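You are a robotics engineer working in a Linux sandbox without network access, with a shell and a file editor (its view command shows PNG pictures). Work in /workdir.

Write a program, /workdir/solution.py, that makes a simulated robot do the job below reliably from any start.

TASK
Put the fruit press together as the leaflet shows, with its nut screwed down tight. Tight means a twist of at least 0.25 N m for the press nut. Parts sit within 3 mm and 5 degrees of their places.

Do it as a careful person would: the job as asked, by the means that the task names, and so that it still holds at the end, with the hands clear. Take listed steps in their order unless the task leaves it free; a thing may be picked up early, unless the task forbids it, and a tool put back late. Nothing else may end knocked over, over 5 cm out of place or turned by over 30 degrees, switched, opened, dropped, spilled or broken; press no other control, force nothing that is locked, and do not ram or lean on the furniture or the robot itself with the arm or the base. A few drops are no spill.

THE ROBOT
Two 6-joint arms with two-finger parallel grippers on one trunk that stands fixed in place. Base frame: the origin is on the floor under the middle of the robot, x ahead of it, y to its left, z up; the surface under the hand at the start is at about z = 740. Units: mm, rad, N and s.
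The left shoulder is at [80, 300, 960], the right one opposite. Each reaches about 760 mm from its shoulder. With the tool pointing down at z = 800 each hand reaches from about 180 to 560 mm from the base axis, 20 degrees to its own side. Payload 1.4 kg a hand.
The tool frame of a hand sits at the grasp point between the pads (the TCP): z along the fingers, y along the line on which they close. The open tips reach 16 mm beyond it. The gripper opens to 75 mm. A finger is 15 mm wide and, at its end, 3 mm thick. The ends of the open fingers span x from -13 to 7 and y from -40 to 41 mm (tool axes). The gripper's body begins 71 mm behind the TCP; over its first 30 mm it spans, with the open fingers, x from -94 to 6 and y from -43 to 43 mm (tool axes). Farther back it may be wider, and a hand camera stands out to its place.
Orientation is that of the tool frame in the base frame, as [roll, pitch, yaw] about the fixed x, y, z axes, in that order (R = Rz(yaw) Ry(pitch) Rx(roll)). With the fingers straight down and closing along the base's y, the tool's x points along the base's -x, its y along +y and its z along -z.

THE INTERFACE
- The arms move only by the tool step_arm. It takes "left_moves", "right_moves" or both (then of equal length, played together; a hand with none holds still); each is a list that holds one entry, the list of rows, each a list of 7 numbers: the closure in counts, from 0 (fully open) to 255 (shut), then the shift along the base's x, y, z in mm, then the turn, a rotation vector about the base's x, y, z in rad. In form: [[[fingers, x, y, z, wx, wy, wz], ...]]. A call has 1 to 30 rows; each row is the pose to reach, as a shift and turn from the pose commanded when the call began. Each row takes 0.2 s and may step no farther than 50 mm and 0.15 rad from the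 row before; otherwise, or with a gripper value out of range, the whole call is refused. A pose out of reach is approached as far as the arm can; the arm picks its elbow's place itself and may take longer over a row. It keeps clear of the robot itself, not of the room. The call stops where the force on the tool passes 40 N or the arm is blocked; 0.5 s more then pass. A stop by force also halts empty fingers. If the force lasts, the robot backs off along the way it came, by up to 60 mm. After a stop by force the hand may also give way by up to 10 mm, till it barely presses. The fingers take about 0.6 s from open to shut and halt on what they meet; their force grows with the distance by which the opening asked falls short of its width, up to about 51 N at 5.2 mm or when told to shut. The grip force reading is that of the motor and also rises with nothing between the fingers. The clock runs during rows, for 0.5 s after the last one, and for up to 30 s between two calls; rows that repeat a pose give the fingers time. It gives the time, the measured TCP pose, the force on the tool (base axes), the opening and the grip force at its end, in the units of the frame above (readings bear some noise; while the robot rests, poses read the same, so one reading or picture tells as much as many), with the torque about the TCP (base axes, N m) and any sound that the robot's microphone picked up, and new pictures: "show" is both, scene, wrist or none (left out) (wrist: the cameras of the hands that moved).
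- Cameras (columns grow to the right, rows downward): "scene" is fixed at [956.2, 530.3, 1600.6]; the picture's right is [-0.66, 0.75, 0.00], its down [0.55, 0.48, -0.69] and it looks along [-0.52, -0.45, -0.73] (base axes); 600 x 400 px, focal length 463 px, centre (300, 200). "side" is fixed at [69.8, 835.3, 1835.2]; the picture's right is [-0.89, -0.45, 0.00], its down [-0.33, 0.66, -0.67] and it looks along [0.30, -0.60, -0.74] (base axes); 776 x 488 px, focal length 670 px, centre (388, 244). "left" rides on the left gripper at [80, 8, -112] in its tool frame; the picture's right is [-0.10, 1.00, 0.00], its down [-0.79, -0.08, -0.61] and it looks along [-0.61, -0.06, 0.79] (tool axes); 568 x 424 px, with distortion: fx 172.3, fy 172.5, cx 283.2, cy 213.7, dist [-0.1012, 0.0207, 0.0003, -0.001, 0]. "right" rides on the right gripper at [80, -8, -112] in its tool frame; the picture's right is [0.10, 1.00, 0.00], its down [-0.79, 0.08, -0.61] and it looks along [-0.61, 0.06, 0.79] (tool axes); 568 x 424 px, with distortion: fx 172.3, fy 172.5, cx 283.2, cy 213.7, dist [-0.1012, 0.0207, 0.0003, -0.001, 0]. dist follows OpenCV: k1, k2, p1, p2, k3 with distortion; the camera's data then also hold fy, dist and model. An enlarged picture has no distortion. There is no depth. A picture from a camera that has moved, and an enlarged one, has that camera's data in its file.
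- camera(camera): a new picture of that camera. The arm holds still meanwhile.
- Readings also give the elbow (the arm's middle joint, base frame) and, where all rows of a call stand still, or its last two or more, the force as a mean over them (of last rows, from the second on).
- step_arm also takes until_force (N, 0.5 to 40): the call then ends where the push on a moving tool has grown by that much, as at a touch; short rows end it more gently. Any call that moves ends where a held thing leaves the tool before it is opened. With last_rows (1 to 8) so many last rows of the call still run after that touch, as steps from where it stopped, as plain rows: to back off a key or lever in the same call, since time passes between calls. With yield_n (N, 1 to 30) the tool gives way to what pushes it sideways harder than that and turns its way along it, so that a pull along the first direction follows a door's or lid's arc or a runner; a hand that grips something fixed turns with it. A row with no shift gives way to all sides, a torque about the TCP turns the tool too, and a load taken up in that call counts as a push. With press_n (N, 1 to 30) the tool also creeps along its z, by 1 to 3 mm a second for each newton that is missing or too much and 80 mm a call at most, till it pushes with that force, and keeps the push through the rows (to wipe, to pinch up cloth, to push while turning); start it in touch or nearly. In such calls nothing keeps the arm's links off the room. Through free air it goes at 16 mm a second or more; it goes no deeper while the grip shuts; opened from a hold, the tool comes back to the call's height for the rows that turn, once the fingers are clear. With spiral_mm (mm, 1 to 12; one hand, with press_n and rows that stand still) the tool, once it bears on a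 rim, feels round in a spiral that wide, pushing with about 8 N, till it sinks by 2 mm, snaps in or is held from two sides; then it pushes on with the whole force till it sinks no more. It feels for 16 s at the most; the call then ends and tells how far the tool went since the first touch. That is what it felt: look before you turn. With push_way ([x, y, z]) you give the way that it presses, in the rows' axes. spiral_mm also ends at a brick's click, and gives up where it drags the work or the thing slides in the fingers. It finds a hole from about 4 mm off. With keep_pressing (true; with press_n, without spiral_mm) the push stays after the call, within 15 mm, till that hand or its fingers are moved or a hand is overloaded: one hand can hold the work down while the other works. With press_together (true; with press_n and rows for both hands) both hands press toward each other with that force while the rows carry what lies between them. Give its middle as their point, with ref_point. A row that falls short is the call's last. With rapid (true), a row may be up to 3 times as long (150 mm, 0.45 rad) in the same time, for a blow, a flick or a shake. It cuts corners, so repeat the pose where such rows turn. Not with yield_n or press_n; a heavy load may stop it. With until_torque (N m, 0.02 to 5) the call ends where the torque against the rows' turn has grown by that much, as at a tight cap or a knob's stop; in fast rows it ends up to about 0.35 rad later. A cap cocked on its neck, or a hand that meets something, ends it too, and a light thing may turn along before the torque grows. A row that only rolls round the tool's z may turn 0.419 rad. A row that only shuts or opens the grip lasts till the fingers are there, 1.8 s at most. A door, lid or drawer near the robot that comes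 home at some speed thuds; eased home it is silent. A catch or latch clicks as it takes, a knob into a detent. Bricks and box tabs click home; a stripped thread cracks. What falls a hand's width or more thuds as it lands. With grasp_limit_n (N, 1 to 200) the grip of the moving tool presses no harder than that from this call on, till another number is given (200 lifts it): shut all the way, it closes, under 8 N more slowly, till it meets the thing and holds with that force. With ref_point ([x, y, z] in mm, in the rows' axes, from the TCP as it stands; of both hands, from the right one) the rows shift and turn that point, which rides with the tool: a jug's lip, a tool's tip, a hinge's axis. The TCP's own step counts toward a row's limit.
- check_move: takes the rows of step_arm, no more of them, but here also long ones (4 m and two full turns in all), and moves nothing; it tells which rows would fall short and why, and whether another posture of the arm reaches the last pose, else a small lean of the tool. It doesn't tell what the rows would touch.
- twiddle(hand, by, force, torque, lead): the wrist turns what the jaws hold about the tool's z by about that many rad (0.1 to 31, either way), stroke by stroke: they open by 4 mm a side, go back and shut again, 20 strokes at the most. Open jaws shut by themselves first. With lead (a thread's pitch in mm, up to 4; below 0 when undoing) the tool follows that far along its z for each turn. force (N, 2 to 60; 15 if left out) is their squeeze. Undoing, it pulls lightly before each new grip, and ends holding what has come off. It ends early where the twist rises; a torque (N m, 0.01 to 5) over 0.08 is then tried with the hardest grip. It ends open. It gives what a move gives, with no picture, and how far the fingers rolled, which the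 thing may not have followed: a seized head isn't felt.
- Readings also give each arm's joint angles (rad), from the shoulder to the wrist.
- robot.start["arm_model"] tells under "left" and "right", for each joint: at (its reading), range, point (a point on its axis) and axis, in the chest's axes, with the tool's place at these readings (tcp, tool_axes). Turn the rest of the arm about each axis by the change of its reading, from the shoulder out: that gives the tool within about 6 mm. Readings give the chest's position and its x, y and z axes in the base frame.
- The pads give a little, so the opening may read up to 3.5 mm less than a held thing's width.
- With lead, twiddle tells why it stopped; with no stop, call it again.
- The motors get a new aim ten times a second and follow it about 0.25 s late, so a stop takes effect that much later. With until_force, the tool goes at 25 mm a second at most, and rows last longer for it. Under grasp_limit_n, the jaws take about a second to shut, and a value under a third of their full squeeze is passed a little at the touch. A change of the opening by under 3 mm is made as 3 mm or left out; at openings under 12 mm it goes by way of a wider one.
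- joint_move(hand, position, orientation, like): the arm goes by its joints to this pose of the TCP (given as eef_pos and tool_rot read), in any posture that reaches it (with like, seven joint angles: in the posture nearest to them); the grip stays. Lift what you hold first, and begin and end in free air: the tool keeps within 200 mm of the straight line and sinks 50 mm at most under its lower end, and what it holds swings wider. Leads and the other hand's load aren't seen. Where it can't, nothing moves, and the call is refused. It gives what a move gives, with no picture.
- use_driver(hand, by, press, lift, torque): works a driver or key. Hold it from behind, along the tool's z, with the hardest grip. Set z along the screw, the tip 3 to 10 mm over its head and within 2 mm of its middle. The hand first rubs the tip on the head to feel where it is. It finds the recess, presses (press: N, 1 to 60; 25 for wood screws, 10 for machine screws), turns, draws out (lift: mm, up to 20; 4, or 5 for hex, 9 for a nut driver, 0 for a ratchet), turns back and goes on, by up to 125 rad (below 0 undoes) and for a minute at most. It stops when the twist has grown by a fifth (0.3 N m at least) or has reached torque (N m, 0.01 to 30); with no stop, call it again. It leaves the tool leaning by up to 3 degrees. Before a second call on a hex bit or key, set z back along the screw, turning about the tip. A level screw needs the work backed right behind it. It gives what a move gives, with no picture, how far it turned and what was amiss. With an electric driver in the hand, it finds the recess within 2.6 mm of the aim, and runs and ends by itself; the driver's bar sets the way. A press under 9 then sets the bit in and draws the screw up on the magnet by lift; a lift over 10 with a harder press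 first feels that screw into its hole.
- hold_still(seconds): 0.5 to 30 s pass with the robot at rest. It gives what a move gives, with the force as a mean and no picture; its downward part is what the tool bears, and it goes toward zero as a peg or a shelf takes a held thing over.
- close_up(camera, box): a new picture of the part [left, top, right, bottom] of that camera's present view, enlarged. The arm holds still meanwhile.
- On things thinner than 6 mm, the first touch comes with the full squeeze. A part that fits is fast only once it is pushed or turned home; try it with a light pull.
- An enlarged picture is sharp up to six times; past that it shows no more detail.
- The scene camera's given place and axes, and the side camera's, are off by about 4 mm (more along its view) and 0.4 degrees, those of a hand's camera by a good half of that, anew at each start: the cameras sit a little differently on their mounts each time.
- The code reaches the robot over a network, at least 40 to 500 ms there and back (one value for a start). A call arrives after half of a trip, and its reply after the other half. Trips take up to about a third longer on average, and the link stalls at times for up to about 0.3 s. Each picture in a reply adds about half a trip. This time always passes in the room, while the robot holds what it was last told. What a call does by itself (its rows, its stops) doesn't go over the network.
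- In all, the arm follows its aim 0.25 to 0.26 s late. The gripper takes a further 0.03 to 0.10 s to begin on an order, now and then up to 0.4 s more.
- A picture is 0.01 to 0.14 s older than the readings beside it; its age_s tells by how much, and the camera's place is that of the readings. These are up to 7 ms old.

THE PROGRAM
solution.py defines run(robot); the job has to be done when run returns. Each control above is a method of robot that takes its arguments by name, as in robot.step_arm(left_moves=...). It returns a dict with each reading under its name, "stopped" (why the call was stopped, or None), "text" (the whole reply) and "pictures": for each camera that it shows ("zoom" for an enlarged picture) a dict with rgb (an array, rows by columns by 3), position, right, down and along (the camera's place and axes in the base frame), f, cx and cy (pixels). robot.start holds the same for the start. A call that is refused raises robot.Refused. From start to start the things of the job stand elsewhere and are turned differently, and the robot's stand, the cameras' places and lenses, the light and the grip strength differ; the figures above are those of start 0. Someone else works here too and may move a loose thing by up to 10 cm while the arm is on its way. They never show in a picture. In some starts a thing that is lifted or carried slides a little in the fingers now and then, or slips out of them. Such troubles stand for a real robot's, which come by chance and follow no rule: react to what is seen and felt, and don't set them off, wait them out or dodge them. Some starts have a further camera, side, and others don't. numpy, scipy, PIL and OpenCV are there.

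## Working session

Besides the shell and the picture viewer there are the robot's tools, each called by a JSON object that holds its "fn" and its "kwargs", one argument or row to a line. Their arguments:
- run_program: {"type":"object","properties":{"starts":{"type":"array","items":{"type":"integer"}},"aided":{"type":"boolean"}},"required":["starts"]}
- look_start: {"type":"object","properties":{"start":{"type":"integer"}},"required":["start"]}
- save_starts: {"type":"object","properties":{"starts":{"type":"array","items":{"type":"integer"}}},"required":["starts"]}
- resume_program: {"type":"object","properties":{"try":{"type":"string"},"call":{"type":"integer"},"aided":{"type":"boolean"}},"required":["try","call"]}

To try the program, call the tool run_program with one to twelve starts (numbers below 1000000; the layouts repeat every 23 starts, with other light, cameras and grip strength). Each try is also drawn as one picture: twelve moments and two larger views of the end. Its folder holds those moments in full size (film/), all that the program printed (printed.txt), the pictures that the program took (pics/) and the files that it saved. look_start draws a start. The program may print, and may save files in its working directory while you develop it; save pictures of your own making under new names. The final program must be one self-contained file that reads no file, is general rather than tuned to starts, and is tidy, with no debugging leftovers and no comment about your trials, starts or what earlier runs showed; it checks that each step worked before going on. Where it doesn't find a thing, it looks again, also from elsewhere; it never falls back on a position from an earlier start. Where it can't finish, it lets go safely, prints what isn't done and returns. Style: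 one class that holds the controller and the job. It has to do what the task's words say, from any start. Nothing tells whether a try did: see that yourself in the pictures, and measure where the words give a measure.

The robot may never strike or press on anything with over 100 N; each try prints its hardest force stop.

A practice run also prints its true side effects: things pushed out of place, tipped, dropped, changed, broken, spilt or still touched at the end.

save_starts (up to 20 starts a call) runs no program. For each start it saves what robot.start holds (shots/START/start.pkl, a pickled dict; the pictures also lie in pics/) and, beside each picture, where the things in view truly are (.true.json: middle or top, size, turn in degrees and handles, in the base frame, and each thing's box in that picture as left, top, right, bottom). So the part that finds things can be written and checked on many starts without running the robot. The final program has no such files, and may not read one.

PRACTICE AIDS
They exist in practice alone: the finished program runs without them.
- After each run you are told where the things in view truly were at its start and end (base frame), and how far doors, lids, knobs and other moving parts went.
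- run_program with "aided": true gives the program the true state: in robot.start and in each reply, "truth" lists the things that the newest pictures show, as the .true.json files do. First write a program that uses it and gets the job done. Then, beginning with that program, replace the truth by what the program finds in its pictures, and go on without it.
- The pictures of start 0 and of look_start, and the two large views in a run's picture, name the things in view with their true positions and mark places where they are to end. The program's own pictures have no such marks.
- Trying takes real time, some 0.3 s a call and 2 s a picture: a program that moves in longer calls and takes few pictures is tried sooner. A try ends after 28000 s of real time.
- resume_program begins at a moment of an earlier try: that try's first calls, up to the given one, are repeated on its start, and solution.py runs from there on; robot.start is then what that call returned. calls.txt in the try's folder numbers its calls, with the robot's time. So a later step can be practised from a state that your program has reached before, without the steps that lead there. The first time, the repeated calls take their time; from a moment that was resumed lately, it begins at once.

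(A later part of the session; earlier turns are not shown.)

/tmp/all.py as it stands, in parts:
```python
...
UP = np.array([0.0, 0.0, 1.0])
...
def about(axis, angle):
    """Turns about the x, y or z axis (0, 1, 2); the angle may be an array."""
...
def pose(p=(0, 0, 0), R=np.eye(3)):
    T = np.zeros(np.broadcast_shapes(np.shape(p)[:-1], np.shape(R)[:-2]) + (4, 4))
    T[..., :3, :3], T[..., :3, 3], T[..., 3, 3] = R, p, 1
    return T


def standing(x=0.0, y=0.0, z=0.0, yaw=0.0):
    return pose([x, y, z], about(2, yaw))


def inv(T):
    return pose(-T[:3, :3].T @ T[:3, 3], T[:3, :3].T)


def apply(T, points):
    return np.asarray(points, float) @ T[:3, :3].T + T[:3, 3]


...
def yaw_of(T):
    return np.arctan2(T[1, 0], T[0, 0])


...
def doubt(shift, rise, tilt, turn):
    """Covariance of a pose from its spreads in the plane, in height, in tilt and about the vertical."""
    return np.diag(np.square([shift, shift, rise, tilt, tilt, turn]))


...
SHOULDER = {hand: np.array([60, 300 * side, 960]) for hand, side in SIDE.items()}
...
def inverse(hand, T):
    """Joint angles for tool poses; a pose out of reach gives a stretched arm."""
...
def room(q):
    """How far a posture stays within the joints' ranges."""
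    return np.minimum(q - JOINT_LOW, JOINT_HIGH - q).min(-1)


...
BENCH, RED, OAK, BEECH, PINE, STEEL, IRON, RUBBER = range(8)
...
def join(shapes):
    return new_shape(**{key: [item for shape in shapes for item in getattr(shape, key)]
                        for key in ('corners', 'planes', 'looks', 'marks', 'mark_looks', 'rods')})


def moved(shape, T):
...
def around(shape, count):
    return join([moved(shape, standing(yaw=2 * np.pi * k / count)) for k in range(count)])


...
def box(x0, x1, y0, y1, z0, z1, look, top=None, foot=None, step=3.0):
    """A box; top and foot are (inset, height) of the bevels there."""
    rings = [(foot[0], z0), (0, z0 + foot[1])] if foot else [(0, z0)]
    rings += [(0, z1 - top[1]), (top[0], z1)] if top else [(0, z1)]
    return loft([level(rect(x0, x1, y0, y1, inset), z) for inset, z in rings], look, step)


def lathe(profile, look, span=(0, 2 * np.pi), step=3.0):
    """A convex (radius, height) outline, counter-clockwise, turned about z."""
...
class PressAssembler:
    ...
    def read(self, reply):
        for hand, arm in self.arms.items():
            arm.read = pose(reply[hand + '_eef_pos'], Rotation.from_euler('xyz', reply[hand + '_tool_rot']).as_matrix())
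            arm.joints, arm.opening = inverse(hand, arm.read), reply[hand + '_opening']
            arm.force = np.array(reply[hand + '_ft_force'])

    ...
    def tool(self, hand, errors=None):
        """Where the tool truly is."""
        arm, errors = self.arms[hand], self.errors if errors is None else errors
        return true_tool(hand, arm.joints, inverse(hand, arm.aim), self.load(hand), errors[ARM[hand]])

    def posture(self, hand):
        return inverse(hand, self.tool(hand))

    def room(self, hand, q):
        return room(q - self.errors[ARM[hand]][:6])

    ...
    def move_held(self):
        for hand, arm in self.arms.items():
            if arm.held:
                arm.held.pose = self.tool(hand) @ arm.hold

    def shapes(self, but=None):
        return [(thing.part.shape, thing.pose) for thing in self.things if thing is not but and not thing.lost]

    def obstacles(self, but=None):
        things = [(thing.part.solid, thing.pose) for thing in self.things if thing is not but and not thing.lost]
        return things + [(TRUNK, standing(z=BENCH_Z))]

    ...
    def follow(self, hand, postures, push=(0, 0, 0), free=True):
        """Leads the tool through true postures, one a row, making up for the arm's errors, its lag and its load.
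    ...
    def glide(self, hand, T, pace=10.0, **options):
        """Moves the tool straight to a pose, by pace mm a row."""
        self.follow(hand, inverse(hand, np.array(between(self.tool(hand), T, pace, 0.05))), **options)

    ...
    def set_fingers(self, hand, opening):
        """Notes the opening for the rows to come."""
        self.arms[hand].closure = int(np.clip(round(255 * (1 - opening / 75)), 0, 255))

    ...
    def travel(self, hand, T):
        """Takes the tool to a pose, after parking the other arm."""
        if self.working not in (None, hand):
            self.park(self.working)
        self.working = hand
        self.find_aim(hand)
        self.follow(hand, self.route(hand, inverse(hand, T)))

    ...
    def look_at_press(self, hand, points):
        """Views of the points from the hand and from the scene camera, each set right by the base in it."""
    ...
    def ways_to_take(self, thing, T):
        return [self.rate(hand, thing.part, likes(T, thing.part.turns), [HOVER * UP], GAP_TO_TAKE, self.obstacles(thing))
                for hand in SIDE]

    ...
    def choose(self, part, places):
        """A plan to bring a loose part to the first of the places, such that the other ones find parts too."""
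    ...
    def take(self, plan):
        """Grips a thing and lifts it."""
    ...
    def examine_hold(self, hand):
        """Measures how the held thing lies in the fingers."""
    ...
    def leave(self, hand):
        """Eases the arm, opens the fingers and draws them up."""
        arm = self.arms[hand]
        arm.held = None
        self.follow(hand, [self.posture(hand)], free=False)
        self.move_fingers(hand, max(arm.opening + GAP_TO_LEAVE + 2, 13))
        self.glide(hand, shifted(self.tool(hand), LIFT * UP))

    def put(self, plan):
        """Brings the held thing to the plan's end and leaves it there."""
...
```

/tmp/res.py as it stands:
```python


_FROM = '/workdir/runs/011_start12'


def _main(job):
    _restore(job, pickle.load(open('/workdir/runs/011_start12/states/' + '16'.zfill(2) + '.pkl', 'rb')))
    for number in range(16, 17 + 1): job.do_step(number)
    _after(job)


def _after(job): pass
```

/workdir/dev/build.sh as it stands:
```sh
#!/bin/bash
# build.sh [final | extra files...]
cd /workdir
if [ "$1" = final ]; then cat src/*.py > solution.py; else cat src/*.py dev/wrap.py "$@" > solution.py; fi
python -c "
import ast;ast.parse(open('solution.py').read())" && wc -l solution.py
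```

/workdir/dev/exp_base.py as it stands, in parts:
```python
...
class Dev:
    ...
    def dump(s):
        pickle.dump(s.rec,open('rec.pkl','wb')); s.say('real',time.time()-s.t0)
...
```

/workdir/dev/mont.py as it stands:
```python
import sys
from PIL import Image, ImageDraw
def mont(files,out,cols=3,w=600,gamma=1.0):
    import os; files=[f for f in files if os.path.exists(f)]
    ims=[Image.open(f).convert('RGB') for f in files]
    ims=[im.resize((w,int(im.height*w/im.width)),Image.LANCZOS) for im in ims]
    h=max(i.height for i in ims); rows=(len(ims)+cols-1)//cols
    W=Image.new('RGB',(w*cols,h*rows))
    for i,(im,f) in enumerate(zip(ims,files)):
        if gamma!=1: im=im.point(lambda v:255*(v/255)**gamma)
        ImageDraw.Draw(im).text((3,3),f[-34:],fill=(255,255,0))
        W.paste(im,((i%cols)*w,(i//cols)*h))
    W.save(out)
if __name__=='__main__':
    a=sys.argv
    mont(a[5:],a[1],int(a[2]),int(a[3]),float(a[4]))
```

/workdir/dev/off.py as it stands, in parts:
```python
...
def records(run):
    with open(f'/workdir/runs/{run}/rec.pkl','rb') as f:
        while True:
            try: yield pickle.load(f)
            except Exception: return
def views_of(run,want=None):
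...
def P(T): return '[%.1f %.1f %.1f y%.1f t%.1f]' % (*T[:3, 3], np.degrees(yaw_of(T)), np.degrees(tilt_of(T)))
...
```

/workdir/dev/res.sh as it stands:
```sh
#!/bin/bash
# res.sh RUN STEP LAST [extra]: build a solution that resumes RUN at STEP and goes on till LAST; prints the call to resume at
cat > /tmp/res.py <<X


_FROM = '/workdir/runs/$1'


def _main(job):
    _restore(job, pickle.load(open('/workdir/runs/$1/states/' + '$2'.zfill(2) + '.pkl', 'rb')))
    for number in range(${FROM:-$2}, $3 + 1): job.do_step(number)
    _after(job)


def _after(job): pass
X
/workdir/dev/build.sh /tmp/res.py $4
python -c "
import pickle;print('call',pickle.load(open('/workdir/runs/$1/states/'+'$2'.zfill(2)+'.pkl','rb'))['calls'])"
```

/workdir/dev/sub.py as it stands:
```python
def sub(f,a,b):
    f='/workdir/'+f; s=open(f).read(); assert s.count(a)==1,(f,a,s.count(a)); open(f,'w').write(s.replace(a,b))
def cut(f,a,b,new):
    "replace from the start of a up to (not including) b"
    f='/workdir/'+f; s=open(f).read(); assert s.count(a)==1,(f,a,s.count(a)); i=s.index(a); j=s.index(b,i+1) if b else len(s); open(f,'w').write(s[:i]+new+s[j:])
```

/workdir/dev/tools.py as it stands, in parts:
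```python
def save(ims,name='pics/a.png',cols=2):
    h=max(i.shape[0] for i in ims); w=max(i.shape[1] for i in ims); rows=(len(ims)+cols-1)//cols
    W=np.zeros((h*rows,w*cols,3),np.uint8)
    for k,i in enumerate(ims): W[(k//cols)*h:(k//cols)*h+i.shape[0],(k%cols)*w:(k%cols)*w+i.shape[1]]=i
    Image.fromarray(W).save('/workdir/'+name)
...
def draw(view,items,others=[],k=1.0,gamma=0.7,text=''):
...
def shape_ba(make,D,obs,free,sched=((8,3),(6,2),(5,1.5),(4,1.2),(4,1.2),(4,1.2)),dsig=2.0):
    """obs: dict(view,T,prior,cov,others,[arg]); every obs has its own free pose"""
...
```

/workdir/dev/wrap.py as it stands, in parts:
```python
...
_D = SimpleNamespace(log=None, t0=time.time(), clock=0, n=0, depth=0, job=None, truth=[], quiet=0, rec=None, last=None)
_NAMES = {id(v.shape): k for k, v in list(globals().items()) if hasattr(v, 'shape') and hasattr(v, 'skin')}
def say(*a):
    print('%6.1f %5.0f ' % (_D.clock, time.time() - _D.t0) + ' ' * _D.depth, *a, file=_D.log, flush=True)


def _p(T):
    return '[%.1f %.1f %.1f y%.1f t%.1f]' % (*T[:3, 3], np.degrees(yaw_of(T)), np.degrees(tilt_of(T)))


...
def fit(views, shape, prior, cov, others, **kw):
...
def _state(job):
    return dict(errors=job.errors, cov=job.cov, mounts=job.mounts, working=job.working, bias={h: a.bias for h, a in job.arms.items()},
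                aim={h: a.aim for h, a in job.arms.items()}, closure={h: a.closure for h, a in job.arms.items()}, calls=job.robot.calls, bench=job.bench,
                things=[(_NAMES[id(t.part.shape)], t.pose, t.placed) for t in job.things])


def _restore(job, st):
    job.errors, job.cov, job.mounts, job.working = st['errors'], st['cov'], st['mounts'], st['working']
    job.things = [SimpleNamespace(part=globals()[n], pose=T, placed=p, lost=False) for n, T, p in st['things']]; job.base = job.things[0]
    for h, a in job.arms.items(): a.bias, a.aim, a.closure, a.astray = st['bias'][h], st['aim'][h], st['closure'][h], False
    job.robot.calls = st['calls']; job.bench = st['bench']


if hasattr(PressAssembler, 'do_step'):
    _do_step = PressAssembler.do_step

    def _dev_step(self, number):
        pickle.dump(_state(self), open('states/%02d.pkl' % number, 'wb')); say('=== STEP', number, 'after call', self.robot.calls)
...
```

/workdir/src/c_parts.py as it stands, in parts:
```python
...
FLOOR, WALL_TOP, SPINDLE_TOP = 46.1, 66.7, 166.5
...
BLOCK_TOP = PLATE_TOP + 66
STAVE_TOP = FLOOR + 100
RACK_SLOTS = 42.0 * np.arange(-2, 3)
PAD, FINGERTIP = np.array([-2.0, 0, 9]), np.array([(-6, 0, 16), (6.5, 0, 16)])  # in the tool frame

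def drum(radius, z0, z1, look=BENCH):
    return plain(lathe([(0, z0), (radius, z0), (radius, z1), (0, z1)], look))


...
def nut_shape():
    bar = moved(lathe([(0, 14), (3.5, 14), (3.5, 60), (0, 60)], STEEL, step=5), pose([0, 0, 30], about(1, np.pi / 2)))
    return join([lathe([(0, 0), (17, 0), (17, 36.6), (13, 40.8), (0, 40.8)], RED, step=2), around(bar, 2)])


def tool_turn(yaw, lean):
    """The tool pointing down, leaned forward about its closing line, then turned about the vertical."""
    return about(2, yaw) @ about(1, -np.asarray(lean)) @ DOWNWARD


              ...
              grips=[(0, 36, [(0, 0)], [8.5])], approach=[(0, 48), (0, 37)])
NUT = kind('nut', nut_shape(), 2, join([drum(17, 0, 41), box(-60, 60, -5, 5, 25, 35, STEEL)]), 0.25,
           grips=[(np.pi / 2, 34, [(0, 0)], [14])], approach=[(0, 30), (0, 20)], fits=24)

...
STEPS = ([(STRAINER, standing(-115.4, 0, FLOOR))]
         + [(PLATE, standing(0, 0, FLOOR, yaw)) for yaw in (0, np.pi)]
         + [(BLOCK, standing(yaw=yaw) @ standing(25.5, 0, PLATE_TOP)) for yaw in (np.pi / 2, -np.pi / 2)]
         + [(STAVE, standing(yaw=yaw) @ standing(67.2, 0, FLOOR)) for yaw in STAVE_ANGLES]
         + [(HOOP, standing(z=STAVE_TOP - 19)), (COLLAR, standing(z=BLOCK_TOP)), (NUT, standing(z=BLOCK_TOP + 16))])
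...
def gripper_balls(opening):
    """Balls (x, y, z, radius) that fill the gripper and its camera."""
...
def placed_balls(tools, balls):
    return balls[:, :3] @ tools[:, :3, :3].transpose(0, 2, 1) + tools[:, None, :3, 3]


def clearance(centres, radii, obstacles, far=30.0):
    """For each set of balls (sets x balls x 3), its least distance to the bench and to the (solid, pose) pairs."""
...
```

View /workdir/pics/m007.png

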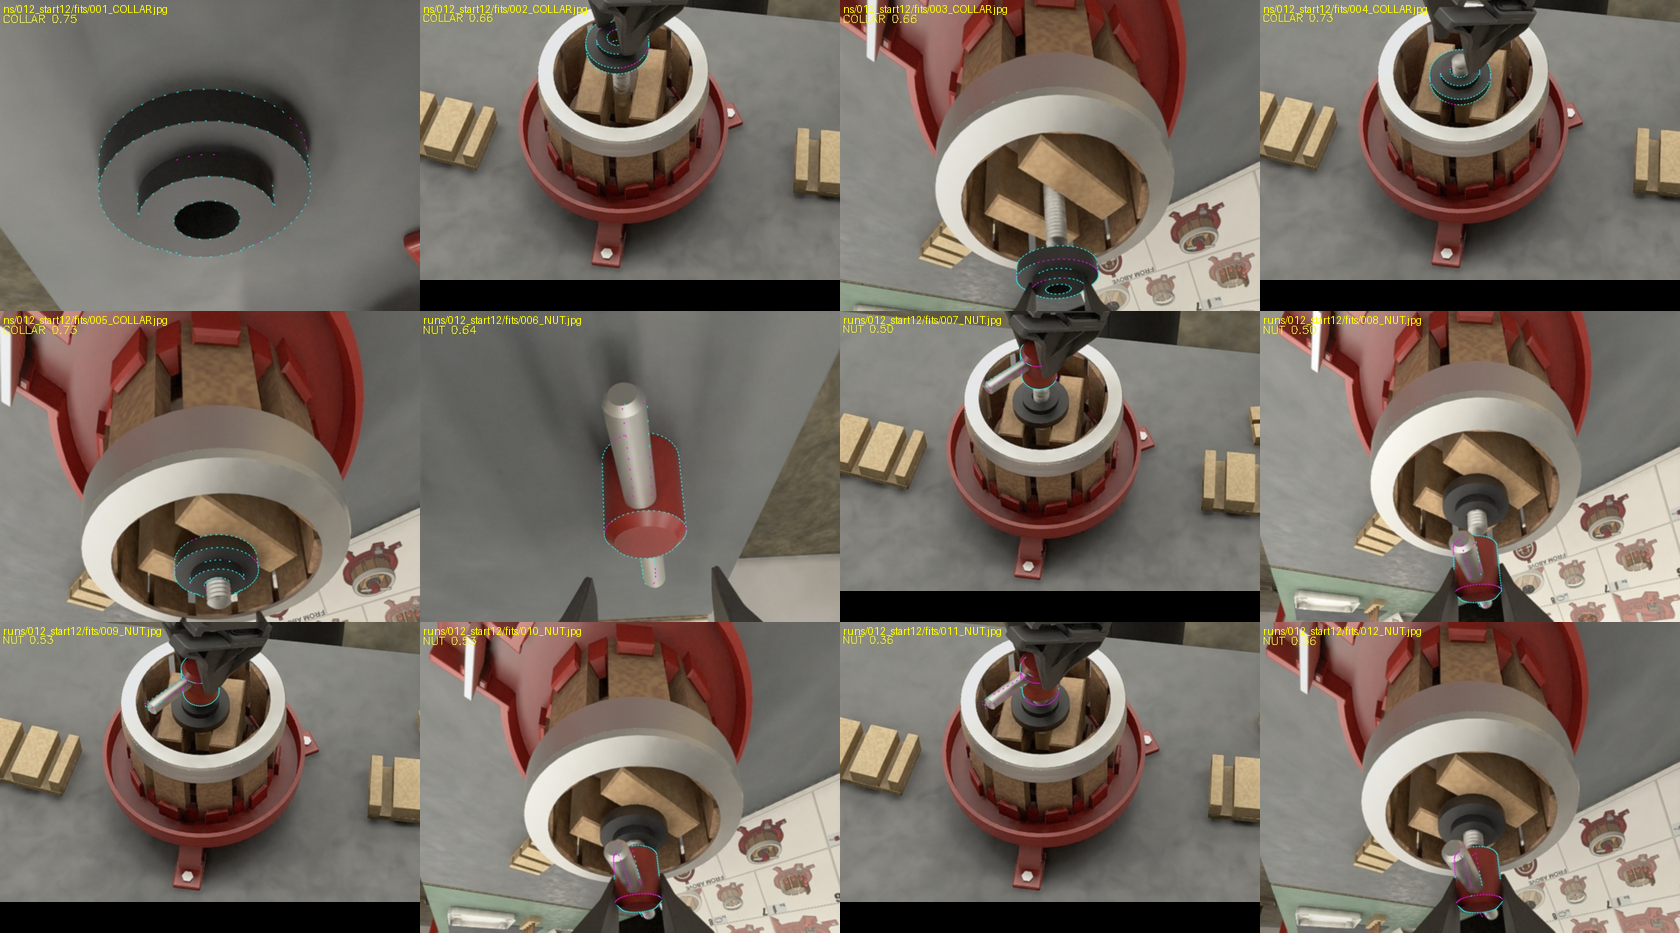

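```bash
cd /workdir && df -h . | tail -1; cat > dev/w6.py <<'E'
exec(open('/workdir/dev/off.py').read())
def make(D):
    bar = moved(lathe([(0, 17), (D['rb'], 17), (D['rb'], D['L']-D['c']), (D['rb']-D['c'], D['L']), (0, D['L'])], STEEL, step=3.03), pose([0, 0, D['z']], about(1, np.pi / 2)))
    return join([lathe([(0, 0), (D['r'], 0), (D['r'], D['h']-D['k']), (D['r']-D['k'], D['h']), (0, D['h'])], RED, step=2.02), around(bar, 2)])
obs=[]
for run,want in (('012_start12',{6,7,8,9,10}),):
    V=views_of(run,want)
    for r in records(run):
        if r[0]=='fit' and r[1]=='NUT':
            for n,cam in r[2]:
                if n in V:
                    V[n].camera=cam; others=[(globals()[k].shape,T) for k,T in r[5]]; T=r[6].copy()
                    cov=doubt(1,.5,.01,.1)
                    obs.append(dict(view=V[n],T=T,prior=T.copy(),cov=cov,others=others))
D=shape_ba(make,dict(rb=5.5,L=60.,c=2.,z=28.,r=17.,h=40.8,k=4.),obs,['rb','L','z','c','r','h','k'],sched=((14,6),(12,5),(10,4),(8,3),(6,2),(5,1.5),(4,1.2),(4,1.2),(4,1.2)))
for o in obs: print(o['view'].number,P(o['T']),o['w'])
save([draw(o['view'],[(make(D),o['T'])],o['others']) for o in obs[:6]],'pics/m008.png',3)
E
python dev/w6.py
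```

```text
/dev/vda        252G  3.9G   78G   5% /
n 5 w 0.73 rms 0.52 rb=6.11(0.09), L=60.54(0.44), z=29.60(0.33), c=2.30(0.27), r=16.95(0.11), h=40.73(0.45), k=4.24(0.52)
6 [384.7 336.3 740.6 y94.7 t0.4] 0.8039321009558863
7 [519.4 -51.9 920.9 y-42.5 t0.3] 0.7393312856551773
8 [520.1 -51.9 920.6 y-42.8 t0.4] 0.6811040065414291
9 [521.8 -49.9 902.0 y-39.7 t0.9] 0.7604129872222344
10 [521.7 -50.3 902.1 y-39.3 t0.9] 0.6868988460019401
```

View /workdir/pics/m008.png

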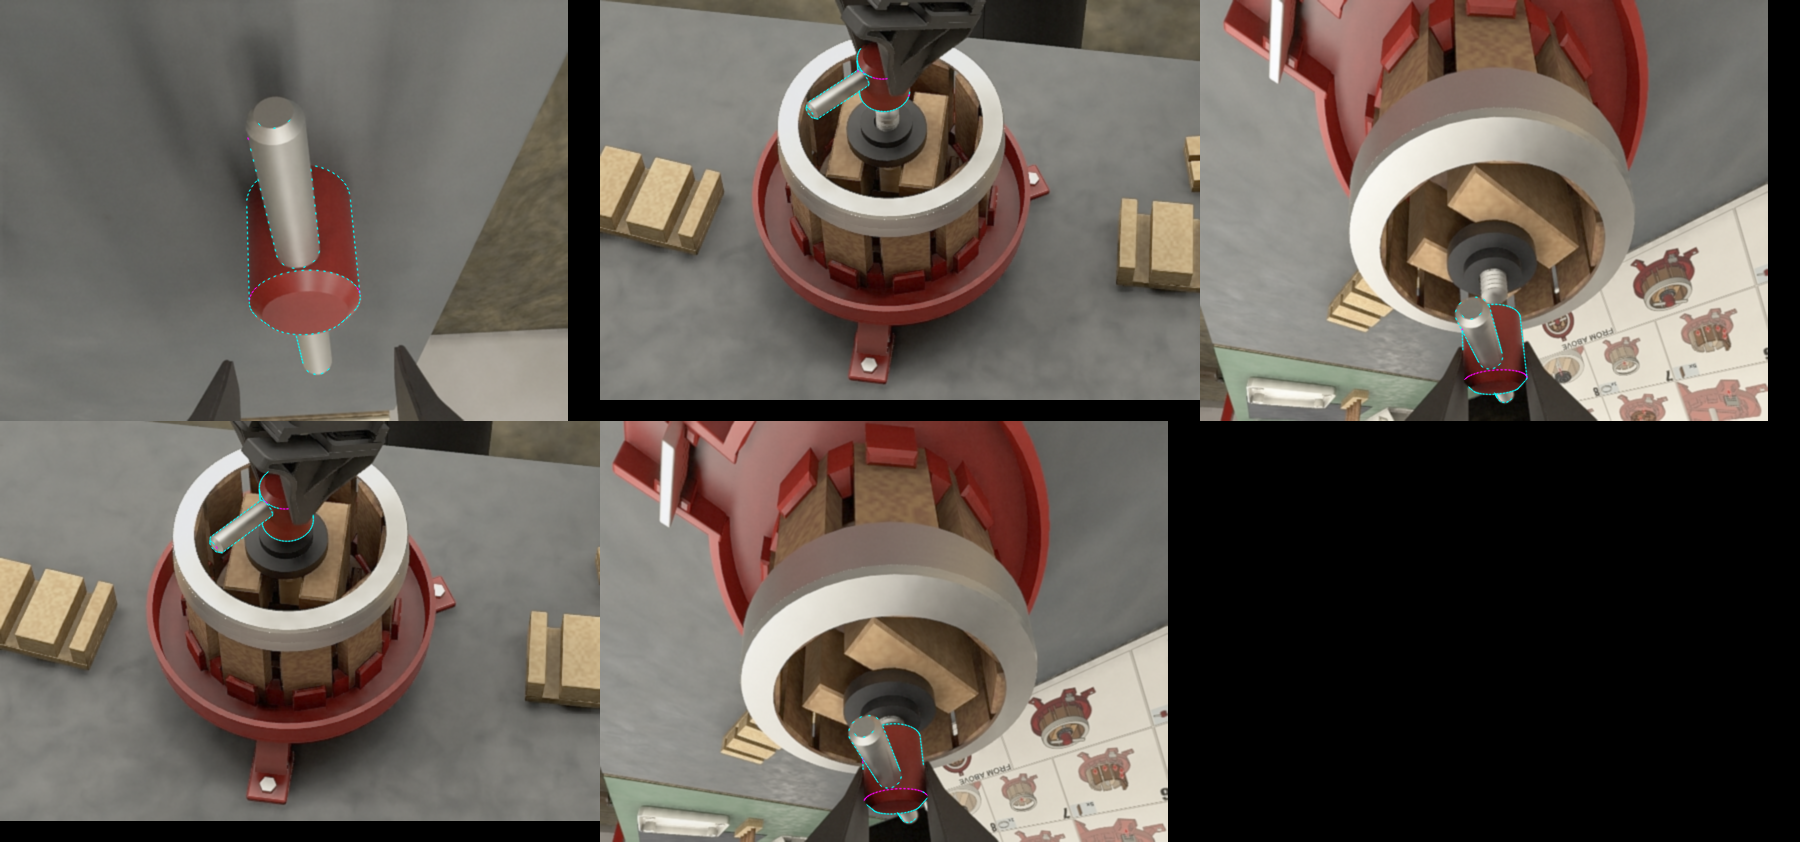

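```bash
cd /workdir && python - <<'E'
exec(open('/workdir/dev/sub.py').read())
c='src/c_parts.py'
cut(c,"    bar = moved(lathe([(0, 14)","def tool_turn",'''    bar = lathe([(0, 17), (6.1, 17), (6.1, 58.2), (3.8, 60.5), (0, 60.5)], STEEL)
    return join([lathe([(0, 0), (17, 0), (17, 36.5), (12.8, 40.7), (0, 40.7)], RED, step=2),
                 around(moved(bar, pose([0, 0, BAR_HEIGHT], about(1, np.pi / 2))), 2)])


''')
sub(c,"STAVE_TOP = FLOOR + 100\n","STAVE_TOP = FLOOR + 100\nBAR_HEIGHT, CRANK_RADIUS = 29.6, 48.0  # on the nut\n")
sub(c,"box(-60, 60, -5, 5, 25, 35, STEEL)","box(-60.5, 60.5, -6, 6, 23.5, 35.7, STEEL)")
sub(c,"approach=[(0, 30), (0, 20)], fits=24)","approach=[(0, 30), (0, 20)], fits=24, drop=11)")
w='dev/wrap.py'
sub(w,"things=[(_NAMES[id(t.part.shape)], t.pose, t.placed) for t in job.things])","""things=[(_NAMES[id(t.part.shape)], t.pose, t.placed) for t in job.things],
                held={h: ([t is a.held for t in job.things].index(True), a.hold, a.width) for h, a in job.arms.items() if a.held})""")
sub(w,"    job.robot.calls = st['calls']; job.bench = st['bench']\n","""    job.robot.calls = st['calls']; job.bench = st['bench']
    for h, (i, hold, width) in st.get('held', {}).items(): job.arms[h].held, job.arms[h].hold, job.arms[h].width = job.things[i], hold, width


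def mark(job, name):
    pickle.dump(_state(job), open('states/%s.pkl' % name, 'wb')); say('=== MARK', name, 'after call', job.robot.calls)
""")
E
cat > dev/x1.py <<'E'


def nut_look(self, hand, nut):
    views = self.look_at_press(hand, apply(self.base.pose, drum(62, 150, 205).corners[0]))
    found = max((fit(views, NUT.shape, nut.pose @ standing(yaw=yaw), doubt(1, 2, 0.02, 0.15), self.shapes(nut)) for yaw in (0, 0.5, -0.5)), key=lambda f: f.support)
    nut.pose = found.pose
    say('NUT', _p(inv(self.base.pose) @ nut.pose), found.support)


def crank(self, hand, nut, lean, force=0):
    centre = self.base.pose[:3, 3]
    bearing = np.arctan2(*(centre - SHOULDER[hand])[1::-1])
    R = tool_turn(bearing, lean)
    tip = np.array([0, 0, 15.0])

    def at(angle, up=0):
        return pose(np.r_[centre[:2], nut.pose[2, 3] + BAR_HEIGHT - 9 + up] + CRANK_RADIUS * about(2, bearing + angle)[:, 0] - R @ tip, R)

    def angle_now():
        d = apply(self.tool(hand), tip) - centre
        return (np.arctan2(d[1], d[0]) - bearing + 1.2) % (2 * np.pi) - 1.2

    start = (yaw_of(nut.pose) - bearing - 0.5) % np.pi + 0.5 + 0.6
    self.set_fingers(hand, 0)
    self.travel(hand, at(start, 32))
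    self.glide(hand, at(start))
    angle = start
    while angle > 0.15:
        angles = np.linspace(angle, max(angle - 0.5, 0.1), 4)[1:]
        self.follow(hand, inverse(hand, np.array([at(a) for a in angles])), free=False)
        angle = angles[-1]
        lag = (angle_now() - angle) * CRANK_RADIUS
        say('lag %.1f' % lag, 'M', _D.last[hand + '_moment'])
        if lag > 12:
            mark(self, 'stall')
            return True
    self.glide(hand, at(angle + 0.15), free=False)
    self.glide(hand, at(angle + 0.15, 32))
    nut.pose = standing(*centre[:2], nut.pose[2, 3] - 1.5, bearing + angle - 0.25)


def _after(self):
    plan = self.choose(NUT, [STEPS[17][1]])
    hand, nut, arm = plan.hand, plan.thing, self.arms[plan.hand]
    self.take(plan)
    leave, self.leave = self.leave, lambda hand: None
    self.put(plan)
    self.move_held()
    mark(self, 'on')
    T = self.tool(hand)
    B = self.base.pose
    way = inverse(hand, np.array([B @ standing(yaw=-a) @ inv(B) @ T for a in np.arange(0.1, 2.0, 0.1)]))
    ok = np.cumprod(self.room(hand, way) > 0.1).astype(bool)
    say('stroke', ok.sum())
    self.follow(hand, way[ok], push=-3 * UP, free=False)
    say('M', _D.last[hand + '_moment'], _p(inv(B) @ nut.pose))
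    self.follow(hand, [self.posture(hand)] * 2, push=6 * UP, free=False)
    say('M', _D.last[hand + '_moment'], _p(inv(B) @ nut.pose))
    self.follow(hand, [self.posture(hand)] * 2, push=-1 * UP, free=False)
    leave(hand)
    for k in range(10):
        nut_look(self, hand, nut)
        if crank(self, hand, nut, 0.75):
            break
    nut_look(self, hand, nut)
E
dev/res.sh 012_start12 17 16 dev/x1.py
```

```text
1661 solution.py
call 400
```

{"fn": "resume_program", "kwargs": {
  "try": "012_start12",
  "call": 400,
  "aided": true
}}

```text
start 12: the program ran to its end; ended at 963 s after 120 calls; force stops 0; side effects: pr nut is still touched; picture: runs/013_start12/film.png
truly, at the start (base frame, mm): oak stave middle [509.0, 307.0, 798.0], turned -89.0 degrees; oak stave middle [510.0, 265.0, 798.0], turned -89.0 degrees; oak stave middle [511.0, 223.0, 798.0], turned -89.0 degrees; oak stave middle [511.0, 181.0, 798.0], turned -89.0 degrees; oak stave middle [512.0, 139.0, 798.0], turned -89.0 degrees; oak stave middle [527.0, -209.0, 798.0], turned -98.0 degrees; oak stave middle [522.0, -250.0, 798.0], turned -98.0 degrees; oak stave middle [516.0, -292.0, 798.0], turned -98.0 degrees; oak stave middle [510.0, -334.0, 798.0], turned -98.0 degrees; oak stave middle [505.0, -375.0, 798.0], turned -98.0 degrees; steel hoop middle [660.0, 284.0, 751.0], turned -100.0 degrees; half plate middle [377.0, -245.0, 761.0], turned -95.0 degrees; press block middle [651.0, -243.0, 773.0], turned -91.0 degrees; half plate middle [394.0, -399.0, 761.0], turned -118.0 degrees; press block middle [644.0, -338.0, 773.0], turned -93.0 degrees; thrust collar middle [384.0, 94.0, 748.0], turned -81.0 degrees
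truly, at the end (base frame, mm): oak stave middle [457.0, -71.0, 835.0], turned -162.0 degrees; oak stave middle [520.0, 17.0, 835.0], turned -90.0 degrees; oak stave middle [584.0, -30.0, 835.0], turned -162.0 degrees; oak stave middle [456.0, -29.0, 835.0], turned 162.0 degrees; oak stave middle [559.0, 3.0, 835.0], turned -126.0 degrees; oak stave middle [481.0, -104.0, 835.0], turned -126.0 degrees; oak stave middle [481.0, 4.0, 835.0], turned -54.0 degrees; oak stave middle [520.0, -116.0, 835.0], turned -90.0 degrees; oak stave middle [559.0, -103.0, 835.0], turned -54.0 degrees; oak stave middle [584.0, -70.0, 835.0], turned -18.0 degrees; steel hoop middle [519.0, -48.0, 877.0], turned -124.0 degrees; half plate middle [490.0, -49.0, 806.0], turned 90.0 degrees; press block middle [521.0, -25.0, 840.0], turned -90.0 degrees; half plate middle [550.0, -50.0, 806.0], turned -90.0 degrees; press block middle [520.0, -75.0, 840.0], turned -91.0 degrees; thrust collar middle [520.0, -51.0, 881.0], turned -35.0 degrees
```

```bash
cd /workdir && grep -v "fit BASE\|fit NUT\|travel\| {" runs/013_start12/log.txt | sed -n '/lower/,$p' | cut -c14-150 | head -120
```

```text
  lower left [522.4 -50.1 901.1 y-44.9 t0.0] 9.00
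   . call 416 l 3 miss [ 0.8  -0.69  4.56] F [ 3.1 -1.9  0.4] open 33.7
   -> True
 === MARK on after call 416
 stroke 3
 . call 417 l 3 miss [-0.52  0.31 -1.2 ] F [ 0.7 -1.5  0.7] open 33.7
 M [-0.1, -0.08, 0.07] [0.0 -0.6 162.0 y-62.0 t0.1]
 . call 418 l 2 miss [11.61 -7.19 17.77] F [ 1.8 -1.6 -3.3] open 33.7
 M [0.06, 0.02, 0.03] [11.6 -7.8 179.7 y-62.0 t4.0]
 . call 419 l 2 miss [-3.39  2.29 -3.23] F [-0.4  0.8 -1.9] open 33.7
 leave left
  . call 420 l 1 miss [-5.7   2.5  -9.03] F [-2.   0.8 -3.2] open 33.7
  . call 422 l 4 miss [ -9.94   9.15 -45.71] F [-4.5  3.1 -1.3] open 43.5
 NUT [6.9 -2.8 167.5 y-58.3 t4.8] 0.3865616217119646
  . call 426 l 32 miss [-11.49   4.5  -17.28] F [-0.6  1.7 -1.4] open 33.0
 . call 427 l 2 miss [ -7.69   6.8  -13.2 ] F [-1.1  0.7 -2.4] open 33.0
 . call 428 l 3 miss [ -4.79   5.92 -10.25] F [-0.2  1.1 -2.8] open 33.0
 lag 0.2 M [0.07, 0.02, 0.02]
 . call 429 l 3 miss [ -3.96   6.38 -11.78] F [-3.8  3.  -3.8] open 33.0
 lag 2.6 M [-0.01, -0.04, 0.04]
 . call 430 l 3 miss [ -4.57   5.65 -11.88] F [-4.5  3.2 -3.8] open 33.0
 lag 5.9 M [0.05, -0.02, 0.02]
 . call 431 l 3 miss [ -4.3    5.32 -12.29] F [-4.2  2.3 -3.3] open 33.0
 lag 6.9 M [0.01, -0.01, -0.02]
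 . call 432 l 3 miss [ -5.11   2.8  -11.54] F [-1.3  2.2 -2.7] open 33.0
 lag 4.4 M [-0.02, 0.01, -0.02]
 . call 433 l 3 miss [ -5.31   1.29 -11.61] F [-4.6  3.3 -4.6] open 33.0
 lag -0.2 M [-0.01, 0.01, -0.03]
 . call 434 l 3 miss [ -3.74   1.94 -12.  ] F [-3.4  3.5 -4.1] open 33.0
 lag -0.3 M [0.01, -0.02, -0.03]
 . call 435 l 2 miss [ -1.26   5.27 -10.58] F [-1.3 -0.2 -3.7] open 33.0
 . call 436 l 5 miss [ -2.07   2.79 -16.23] F [ 0.6 -0.2 -2.9] open 33.0
 NUT [-0.2 1.3 163.5 y-0.6 t0.8] 0.1510192648029894
  . call 439 l 11 miss [ -1.68   6.75 -10.13] F [ 6.1 -4.  -1.1] open 33.0
 . call 440 l 3 miss [-3.85  2.37 -4.62] F [ 3.8 -1.7 -2.2] open 33.0
 . call 441 l 3 miss [-3.64  0.71 -7.35] F [-5.5  5.  -3.4] open 33.0
 lag 1.2 M [-0.01, -0.01, 0.04]
 . call 442 l 3 miss [-4.44 -0.33 -5.91] F [-6.   4.5 -4. ] open 33.0
 lag -2.3 M [0.02, -0.01, -0.02]
 . call 443 l 3 miss [-1.79  1.04 -5.07] F [-0.5  0.4 -3.4] open 33.0
 lag -0.1 M [0.01, 0.03, -0.02]
 . call 444 l 1 miss [-0.39  2.01 -4.25] F [ 6.2 -5.2 -2.6] open 33.0
 . call 445 l 4 miss [ 1.04 -0.34 -6.  ] F [ 0.6 -0.1 -3.5] open 33.0
 NUT [-0.9 1.0 160.6 y-7.2 t0.9] 0.19055555476267186
  . call 448 l 9 miss [-5.3  0.8 -3.6] F [-2.9  1.9 -4.6] open 33.0
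 . call 449 l 3 miss [-3.75  1.62 -2.63] F [ 1.3 -0.3 -2.1] open 33.0
 . call 450 l 3 miss [-3.07 -0.6  -3.77] F [-0.3  1.1 -2.7] open 33.0
 lag -0.7 M [0.02, 0.04, -0.03]
 . call 451 l 3 miss [-2.56  0.51 -4.88] F [-3.3  2.4 -3.8] open 33.0
 lag -0.9 M [-0.02, 0.06, -0.01]
 . call 452 l 1 miss [-1.33  0.42 -3.07] F [ 6.  -4.7 -1. ] open 33.0
 . call 453 l 4 miss [ 0.49 -0.11 -4.74] F [-7.4  4.5 -5.3] open 33.0
 NUT [-0.3 0.9 159.1 y-5.9 t0.8] 0.16758643474936114
  . call 456 l 9 miss [-2.95  1.91  2.11] F [ 3.8 -1.2 -1.5] open 33.0
 . call 457 l 4 miss [-2.97  0.61 -1.53] F [ 0.2  0.4 -1.1] open 33.0
 . call 458 l 3 miss [-2.19 -0.63 -4.19] F [-4.6  2.7 -3.8] open 33.0
 lag -0.7 M [-0.05, 0.0, -0.03]
 . call 459 l 3 miss [-2.77 -1.06 -3.24] F [ 2.7 -1.3 -1.6] open 33.0
 lag -2.3 M [0.03, 0.06, -0.06]
 . call 460 l 2 miss [ 0.26  1.81 -5.01] F [ 4.7 -3.4 -2.1] open 33.0
 . call 461 l 4 miss [ 2.97 -0.5  -2.96] F [-5.5  4.1 -4.6] open 33.0
 NUT [-0.5 -0.5 158.1 y-3.9 t1.7] 0.1509530063310877
  . call 464 l 9 miss [-1.3   0.81  4.65] F [ 2.8 -2.2 -1.3] open 33.0
 . call 465 l 4 miss [-1.61  2.08 -1.75] F [ 2.8 -2.3 -1.8] open 33.0
 . call 466 l 3 miss [-0.97  0.32 -4.34] F [-6.7  4.  -3.7] open 33.0
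 lag 0.4 M [0.01, 0.01, 0.02]
 . call 467 l 3 miss [-2.11 -1.5  -5.42] F [-6.   4.6 -4.3] open 33.0
 lag -2.3 M [-0.01, 0.02, -0.04]
 . call 468 l 3 miss [-1.48  0.72 -4.21] F [ 1.6  0.2 -2.3] open 33.0
 lag -0.2 M [0.03, 0.04, -0.01]
 . call 469 l 1 miss [-1.44 -0.29 -3.41] F [-1.4  0.3 -3.7] open 33.0
 . call 470 l 4 miss [ 0.8  -0.4  -5.31] F [-5.6  4.1 -5.6] open 33.0
 NUT [-0.1 1.1 157.6 y-7.4 t0.2] 0.1558542992071221
  . call 473 l 9 miss [-3.29 -0.82  5.32] F [-1.8  0.7 -2.4] open 33.0
 . call 474 l 4 miss [-1.15  0.77 -0.55] F [-0.3 -0.3 -0.7] open 33.0
 . call 475 l 3 miss [-2.28 -0.16 -3.85] F [-5.   4.3 -4.4] open 33.0
 lag -0.2 M [-0.02, -0.01, -0.01]
 . call 476 l 3 miss [-1.84 -2.04 -4.35] F [-0.5 -0.1 -2.5] open 33.0
 lag -2.7 M [0.05, 0.03, -0.06]
 . call 477 l 2 miss [ 0.89  0.99 -5.22] F [ 3.5 -2.5 -2.6] open 33.0
 . call 478 l 4 miss [ 2.14  0.11 -4.62] F [-5.3  4.7 -5.1] open 33.0
 NUT [-0.7 -0.3 156.8 y-3.6 t0.7] 0.14744519000570125
  . call 481 l 10 miss [-2.86  0.15  2.7 ] F [ 5.8 -2.9 -0.4] open 33.0
 . call 482 l 4 miss [-1.55  2.65 -2.2 ] F [ 0.3 -0.3 -0.1] open 33.0
 . call 483 l 3 miss [-2.57 -1.23 -3.17] F [-3.2  4.1 -3.8] open 33.0
 lag -1.2 M [-0.05, 0.01, -0.06]
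 . call 484 l 3 miss [-3.71 -2.45 -3.55] F [-4.   3.7 -3.7] open 33.0
 lag -4.0 M [-0.02, -0.01, -0.03]
 . call 485 l 3 miss [-0.41  1.43 -2.78] F [-0.7  1.4 -2.8] open 33.0
 lag 1.0 M [0.0, 0.0, -0.02]
 . call 486 l 1 miss [-1.62 -0.19 -6.24] F [-1.6  0.9 -3.8] open 33.0
 . call 487 l 4 miss [ 0.58 -0.61 -4.95] F [-6.5  3.6 -5.4] open 33.0
 NUT [0.8 0.8 156.2 y-8.8 t0.5] 0.1599515031655689
  . call 490 l 14 miss [-1.75  1.39 -0.95] F [ 1.6 -0.6 -0.8] open 33.0
 . call 491 l 4 miss [-2.12  2.    0.45] F [ 0.4 -0.3 -1.9] open 33.0
 . call 492 l 3 miss [-0.8   2.53 -0.28] F [ 2.8 -3.  -2.2] open 33.0
 lag -2.5 M [0.03, 0.06, 0.02]
 . call 493 l 3 miss [-0.26  2.54 -1.72] F [ 0.4 -1.2 -3.2] open 33.0
 lag -2.0 M [0.05, 0.02, 0.04]
 . call 494 l 3 miss [-1.82  3.42 -3.31] F [-2.6  1.2 -3.3] open 33.0
 lag -0.1 M [0.05, 0.04, 0.02]
 . call 495 l 3 miss [-3.17  2.77 -3.4 ] F [-2.7  2.4 -3.9] open 33.0
 lag 3.0 M [-0.01, 0.0, 0.04]
 . call 496 l 3 miss [-2.96  2.49 -3.71] F [-4.9  2.9 -3.6] open 33.0
 lag 3.7 M [-0.04, -0.05, -0.03]
 . call 497 l 3 miss [-1.3   3.52 -3.1 ] F [-3.2  3.2 -3.9] open 33.0
 lag 3.6 M [0.02, -0.02, 0.0]
 . call 498 l 3 miss [-2.94  1.11 -3.67] F [-7.2  4.4 -3.9] open 33.0
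 lag 1.5 M [-0.02, -0.01, -0.03]
 . call 499 l 3 miss [-3.97  0.84 -3.57] F [-5.9  3.6 -3.5] open 33.0
 lag -0.9 M [0.01, -0.05, -0.05]
 . call 500 l 3 miss [-3.11 -0.31 -3.15] F [-3.5  2.5 -3. ] open 33.0
 lag -2.0 M [-0.02, 0.03, -0.01]
 . call 501 l 1 miss [-0.6   0.25 -3.07] F [ 0.7 -1.6 -2. ] open 33.0
 . call 502 l 4 miss [ 1.68  1.03 -3.17] F [-6.2  5.6 -5. ] open 33.0
 NUT [-0.1 1.1 156.8 y-7.9 t0.3] 0.1584496441383787
  . call 505 l 8 miss [-1.28  2.49 -0.74] F [ 1.1 -1.3 -2.7] open 33.0
 . call 506 l 4 miss [-1.75  1.13 -1.  ] F [ 1.8 -0.7 -1.8] open 33.0
 . call 507 l 3 miss [-3.51 -1.19 -1.72] F [-6.   5.8 -4. ] open 33.0
 lag -1.4 M [-0.01, -0.01, -0.06]
```

```bash
cd /workdir && f=runs/013_start12/fits; ls $f | head -20 | tr '\n' ' '; python dev/mont.py pics/m009.png 3 540 1 $(ls $f/*NUT* | sed -n '2,7p')
```

```text
001_NUT.jpg 002_BASE.jpg 002_NUT.jpg 003_BASE.jpg 003_NUT.jpg 004_BASE.jpg 004_NUT.jpg 005_BASE.jpg 005_NUT.jpg 006_BASE.jpg 006_NUT.jpg 007_BASE.jpg 007_NUT.jpg 008_BASE.jpg 008_NUT.jpg 009_BASE.jpg 009_NUT.jpg 010_BASE.jpg 010_NUT.jpg 011_BASE.jpg 
```

View /workdir/pics/m009.png

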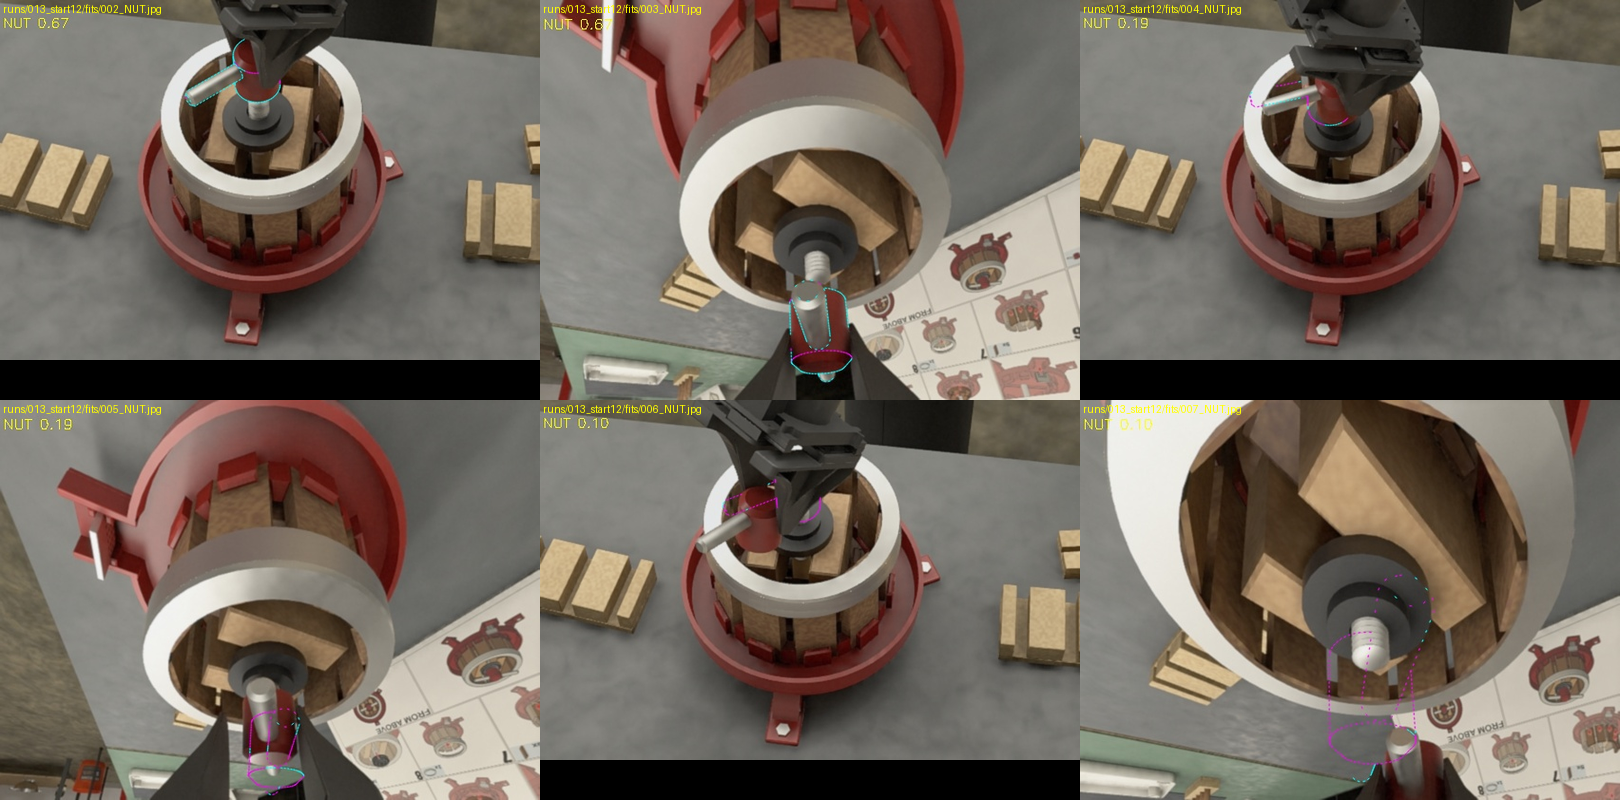

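```bash
cd /workdir && python - <<'E'
exec(open('/workdir/dev/sub.py').read())
sub('src/c_parts.py',"STEEL)]), 0.25,","STEEL)]), 0.35,")
s=open('/workdir/dev/x1.py').read(); open('/workdir/dev/x0.py','w').write(s[:s.index('def _after')])
E
cat dev/x0.py > dev/x2.py; cat >> dev/x2.py <<'E'
def _after(self):
    B = self.base.pose
    plan = self.choose(NUT, [STEPS[17][1]])
    hand, nut, arm = plan.hand, plan.thing, self.arms[plan.hand]
    best = (0,)
    for G, take in zip(NUT.grips.tools, [w for w in self.ways_to_take(nut, nut.pose) if w.hand == hand][0].merit):
        yaws = np.arange(0, -4 * np.pi, -0.1)
        ok = self.room(hand, inverse(hand, np.array([B @ standing(z=165, yaw=a) @ G for a in yaws]))) > 0.15
        T = B @ standing(z=150) @ G
        balls = gripper_balls(44)
        clear = clearance(placed_balls(T[None], balls), balls[:, 3], self.obstacles(nut))[0]
        for i in range(63):
            n = np.cumprod(ok[i:]).sum()
            if take > 2.5 and clear > 3 and n > best[0]: best = n, G, yaws[i]
    say(best[0], _p(best[1]), best[2])
    plan.tool, plan.end = best[1], standing(z=150.1, yaw=best[2] - 0.1)
    w = [w for w in self.ways_to_take(nut, nut.pose) if w.hand == hand][0]
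    plan.start = w.poses[[np.allclose(G, best[1]) for G in NUT.grips.tools].index(True)]
    self.take(plan)
    leave, self.leave = self.leave, lambda hand: None
    self.put(plan)
    self.move_held()
    mark(self, 'on')
    T = self.tool(hand)
    way = inverse(hand, np.array([B @ standing(yaw=-a) @ inv(B) @ T for a in np.arange(0.1, 3.0, 0.1)]))
    ok = np.cumprod(self.room(hand, way) > 0.1).astype(bool)
    say('stroke', ok.sum())
    for part in np.array_split(way[ok], 5):
        self.follow(hand, part, push=-3 * UP, free=False)
        say('M', _D.last[hand + '_moment'], _p(inv(B) @ nut.pose))
    mark(self, 'turned')
    self.examine_hold(hand)
    say(_p(inv(B) @ nut.pose))
    self.follow(hand, [self.posture(hand)] * 2, push=5 * UP, free=False)
    say('M', _D.last[hand + '_moment'], _p(inv(B) @ nut.pose))
E
dev/res.sh 012_start12 17 16 dev/x2.py
```

```text
1672 solution.py
call 400
```

{"fn": "resume_program", "kwargs": {
  "try": "012_start12",
  "call": 400
}}

```text
start 12: the program ran to its end; ended at 802 s after 22 calls; force stops 0; side effects: pr nut is still touched; picture: runs/014_start12/film.png
truly, at the start (base frame, mm): oak stave middle [509.0, 307.0, 798.0], turned -89.0 degrees; oak stave middle [510.0, 265.0, 798.0], turned -89.0 degrees; oak stave middle [511.0, 223.0, 798.0], turned -89.0 degrees; oak stave middle [511.0, 181.0, 798.0], turned -89.0 degrees; oak stave middle [512.0, 139.0, 798.0], turned -89.0 degrees; oak stave middle [527.0, -209.0, 798.0], turned -98.0 degrees; oak stave middle [522.0, -250.0, 798.0], turned -98.0 degrees; oak stave middle [516.0, -292.0, 798.0], turned -98.0 degrees; oak stave middle [510.0, -334.0, 798.0], turned -98.0 degrees; oak stave middle [505.0, -375.0, 798.0],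 turned -98.0 degrees; steel hoop middle [660.0, 284.0, 751.0], turned -100.0 degrees; half plate middle [377.0, -245.0, 761.0], turned -95.0 degrees; press block middle [651.0, -243.0, 773.0], turned -91.0 degrees; half plate middle [394.0, -399.0, 761.0], turned -118.0 degrees; press block middle [644.0, -338.0, 773.0], turned -93.0 degrees; thrust collar middle [384.0, 94.0, 748.0], turned -81.0 degrees
truly, at the end (base frame, mm): oak stave middle [457.0, -71.0, 835.0], turned -162.0 degrees; oak stave middle [520.0, 17.0, 835.0], turned -90.0 degrees; oak stave middle [584.0, -30.0, 835.0], turned -162.0 degrees; oak stave middle [456.0, -29.0, 835.0], turned 162.0 degrees; oak stave middle [559.0, 3.0, 835.0], turned -126.0 degrees; oak stave middle [481.0, -104.0, 835.0], turned -126.0 degrees; oak stave middle [481.0, 4.0, 835.0], turned -54.0 degrees; oak stave middle [520.0, -116.0, 835.0], turned -90.0 degrees; oak stave middle [559.0, -103.0, 835.0], turned -54.0 degrees; oak stave middle [584.0, -70.0, 835.0], turned -18.0 degrees; steel hoop middle [519.0, -48.0, 877.0], turned -124.0 degrees; half plate middle [490.0, -49.0, 806.0], turned 90.0 degrees; press block middle [521.0, -25.0, 840.0], turned -90.0 degrees; half plate middle [550.0, -50.0, 806.0], turned -90.0 degrees; press block middle [520.0, -75.0, 840.0], turned -91.0 degrees; thrust collar middle [520.0, -51.0, 881.0], turned -35.0 degrees
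```

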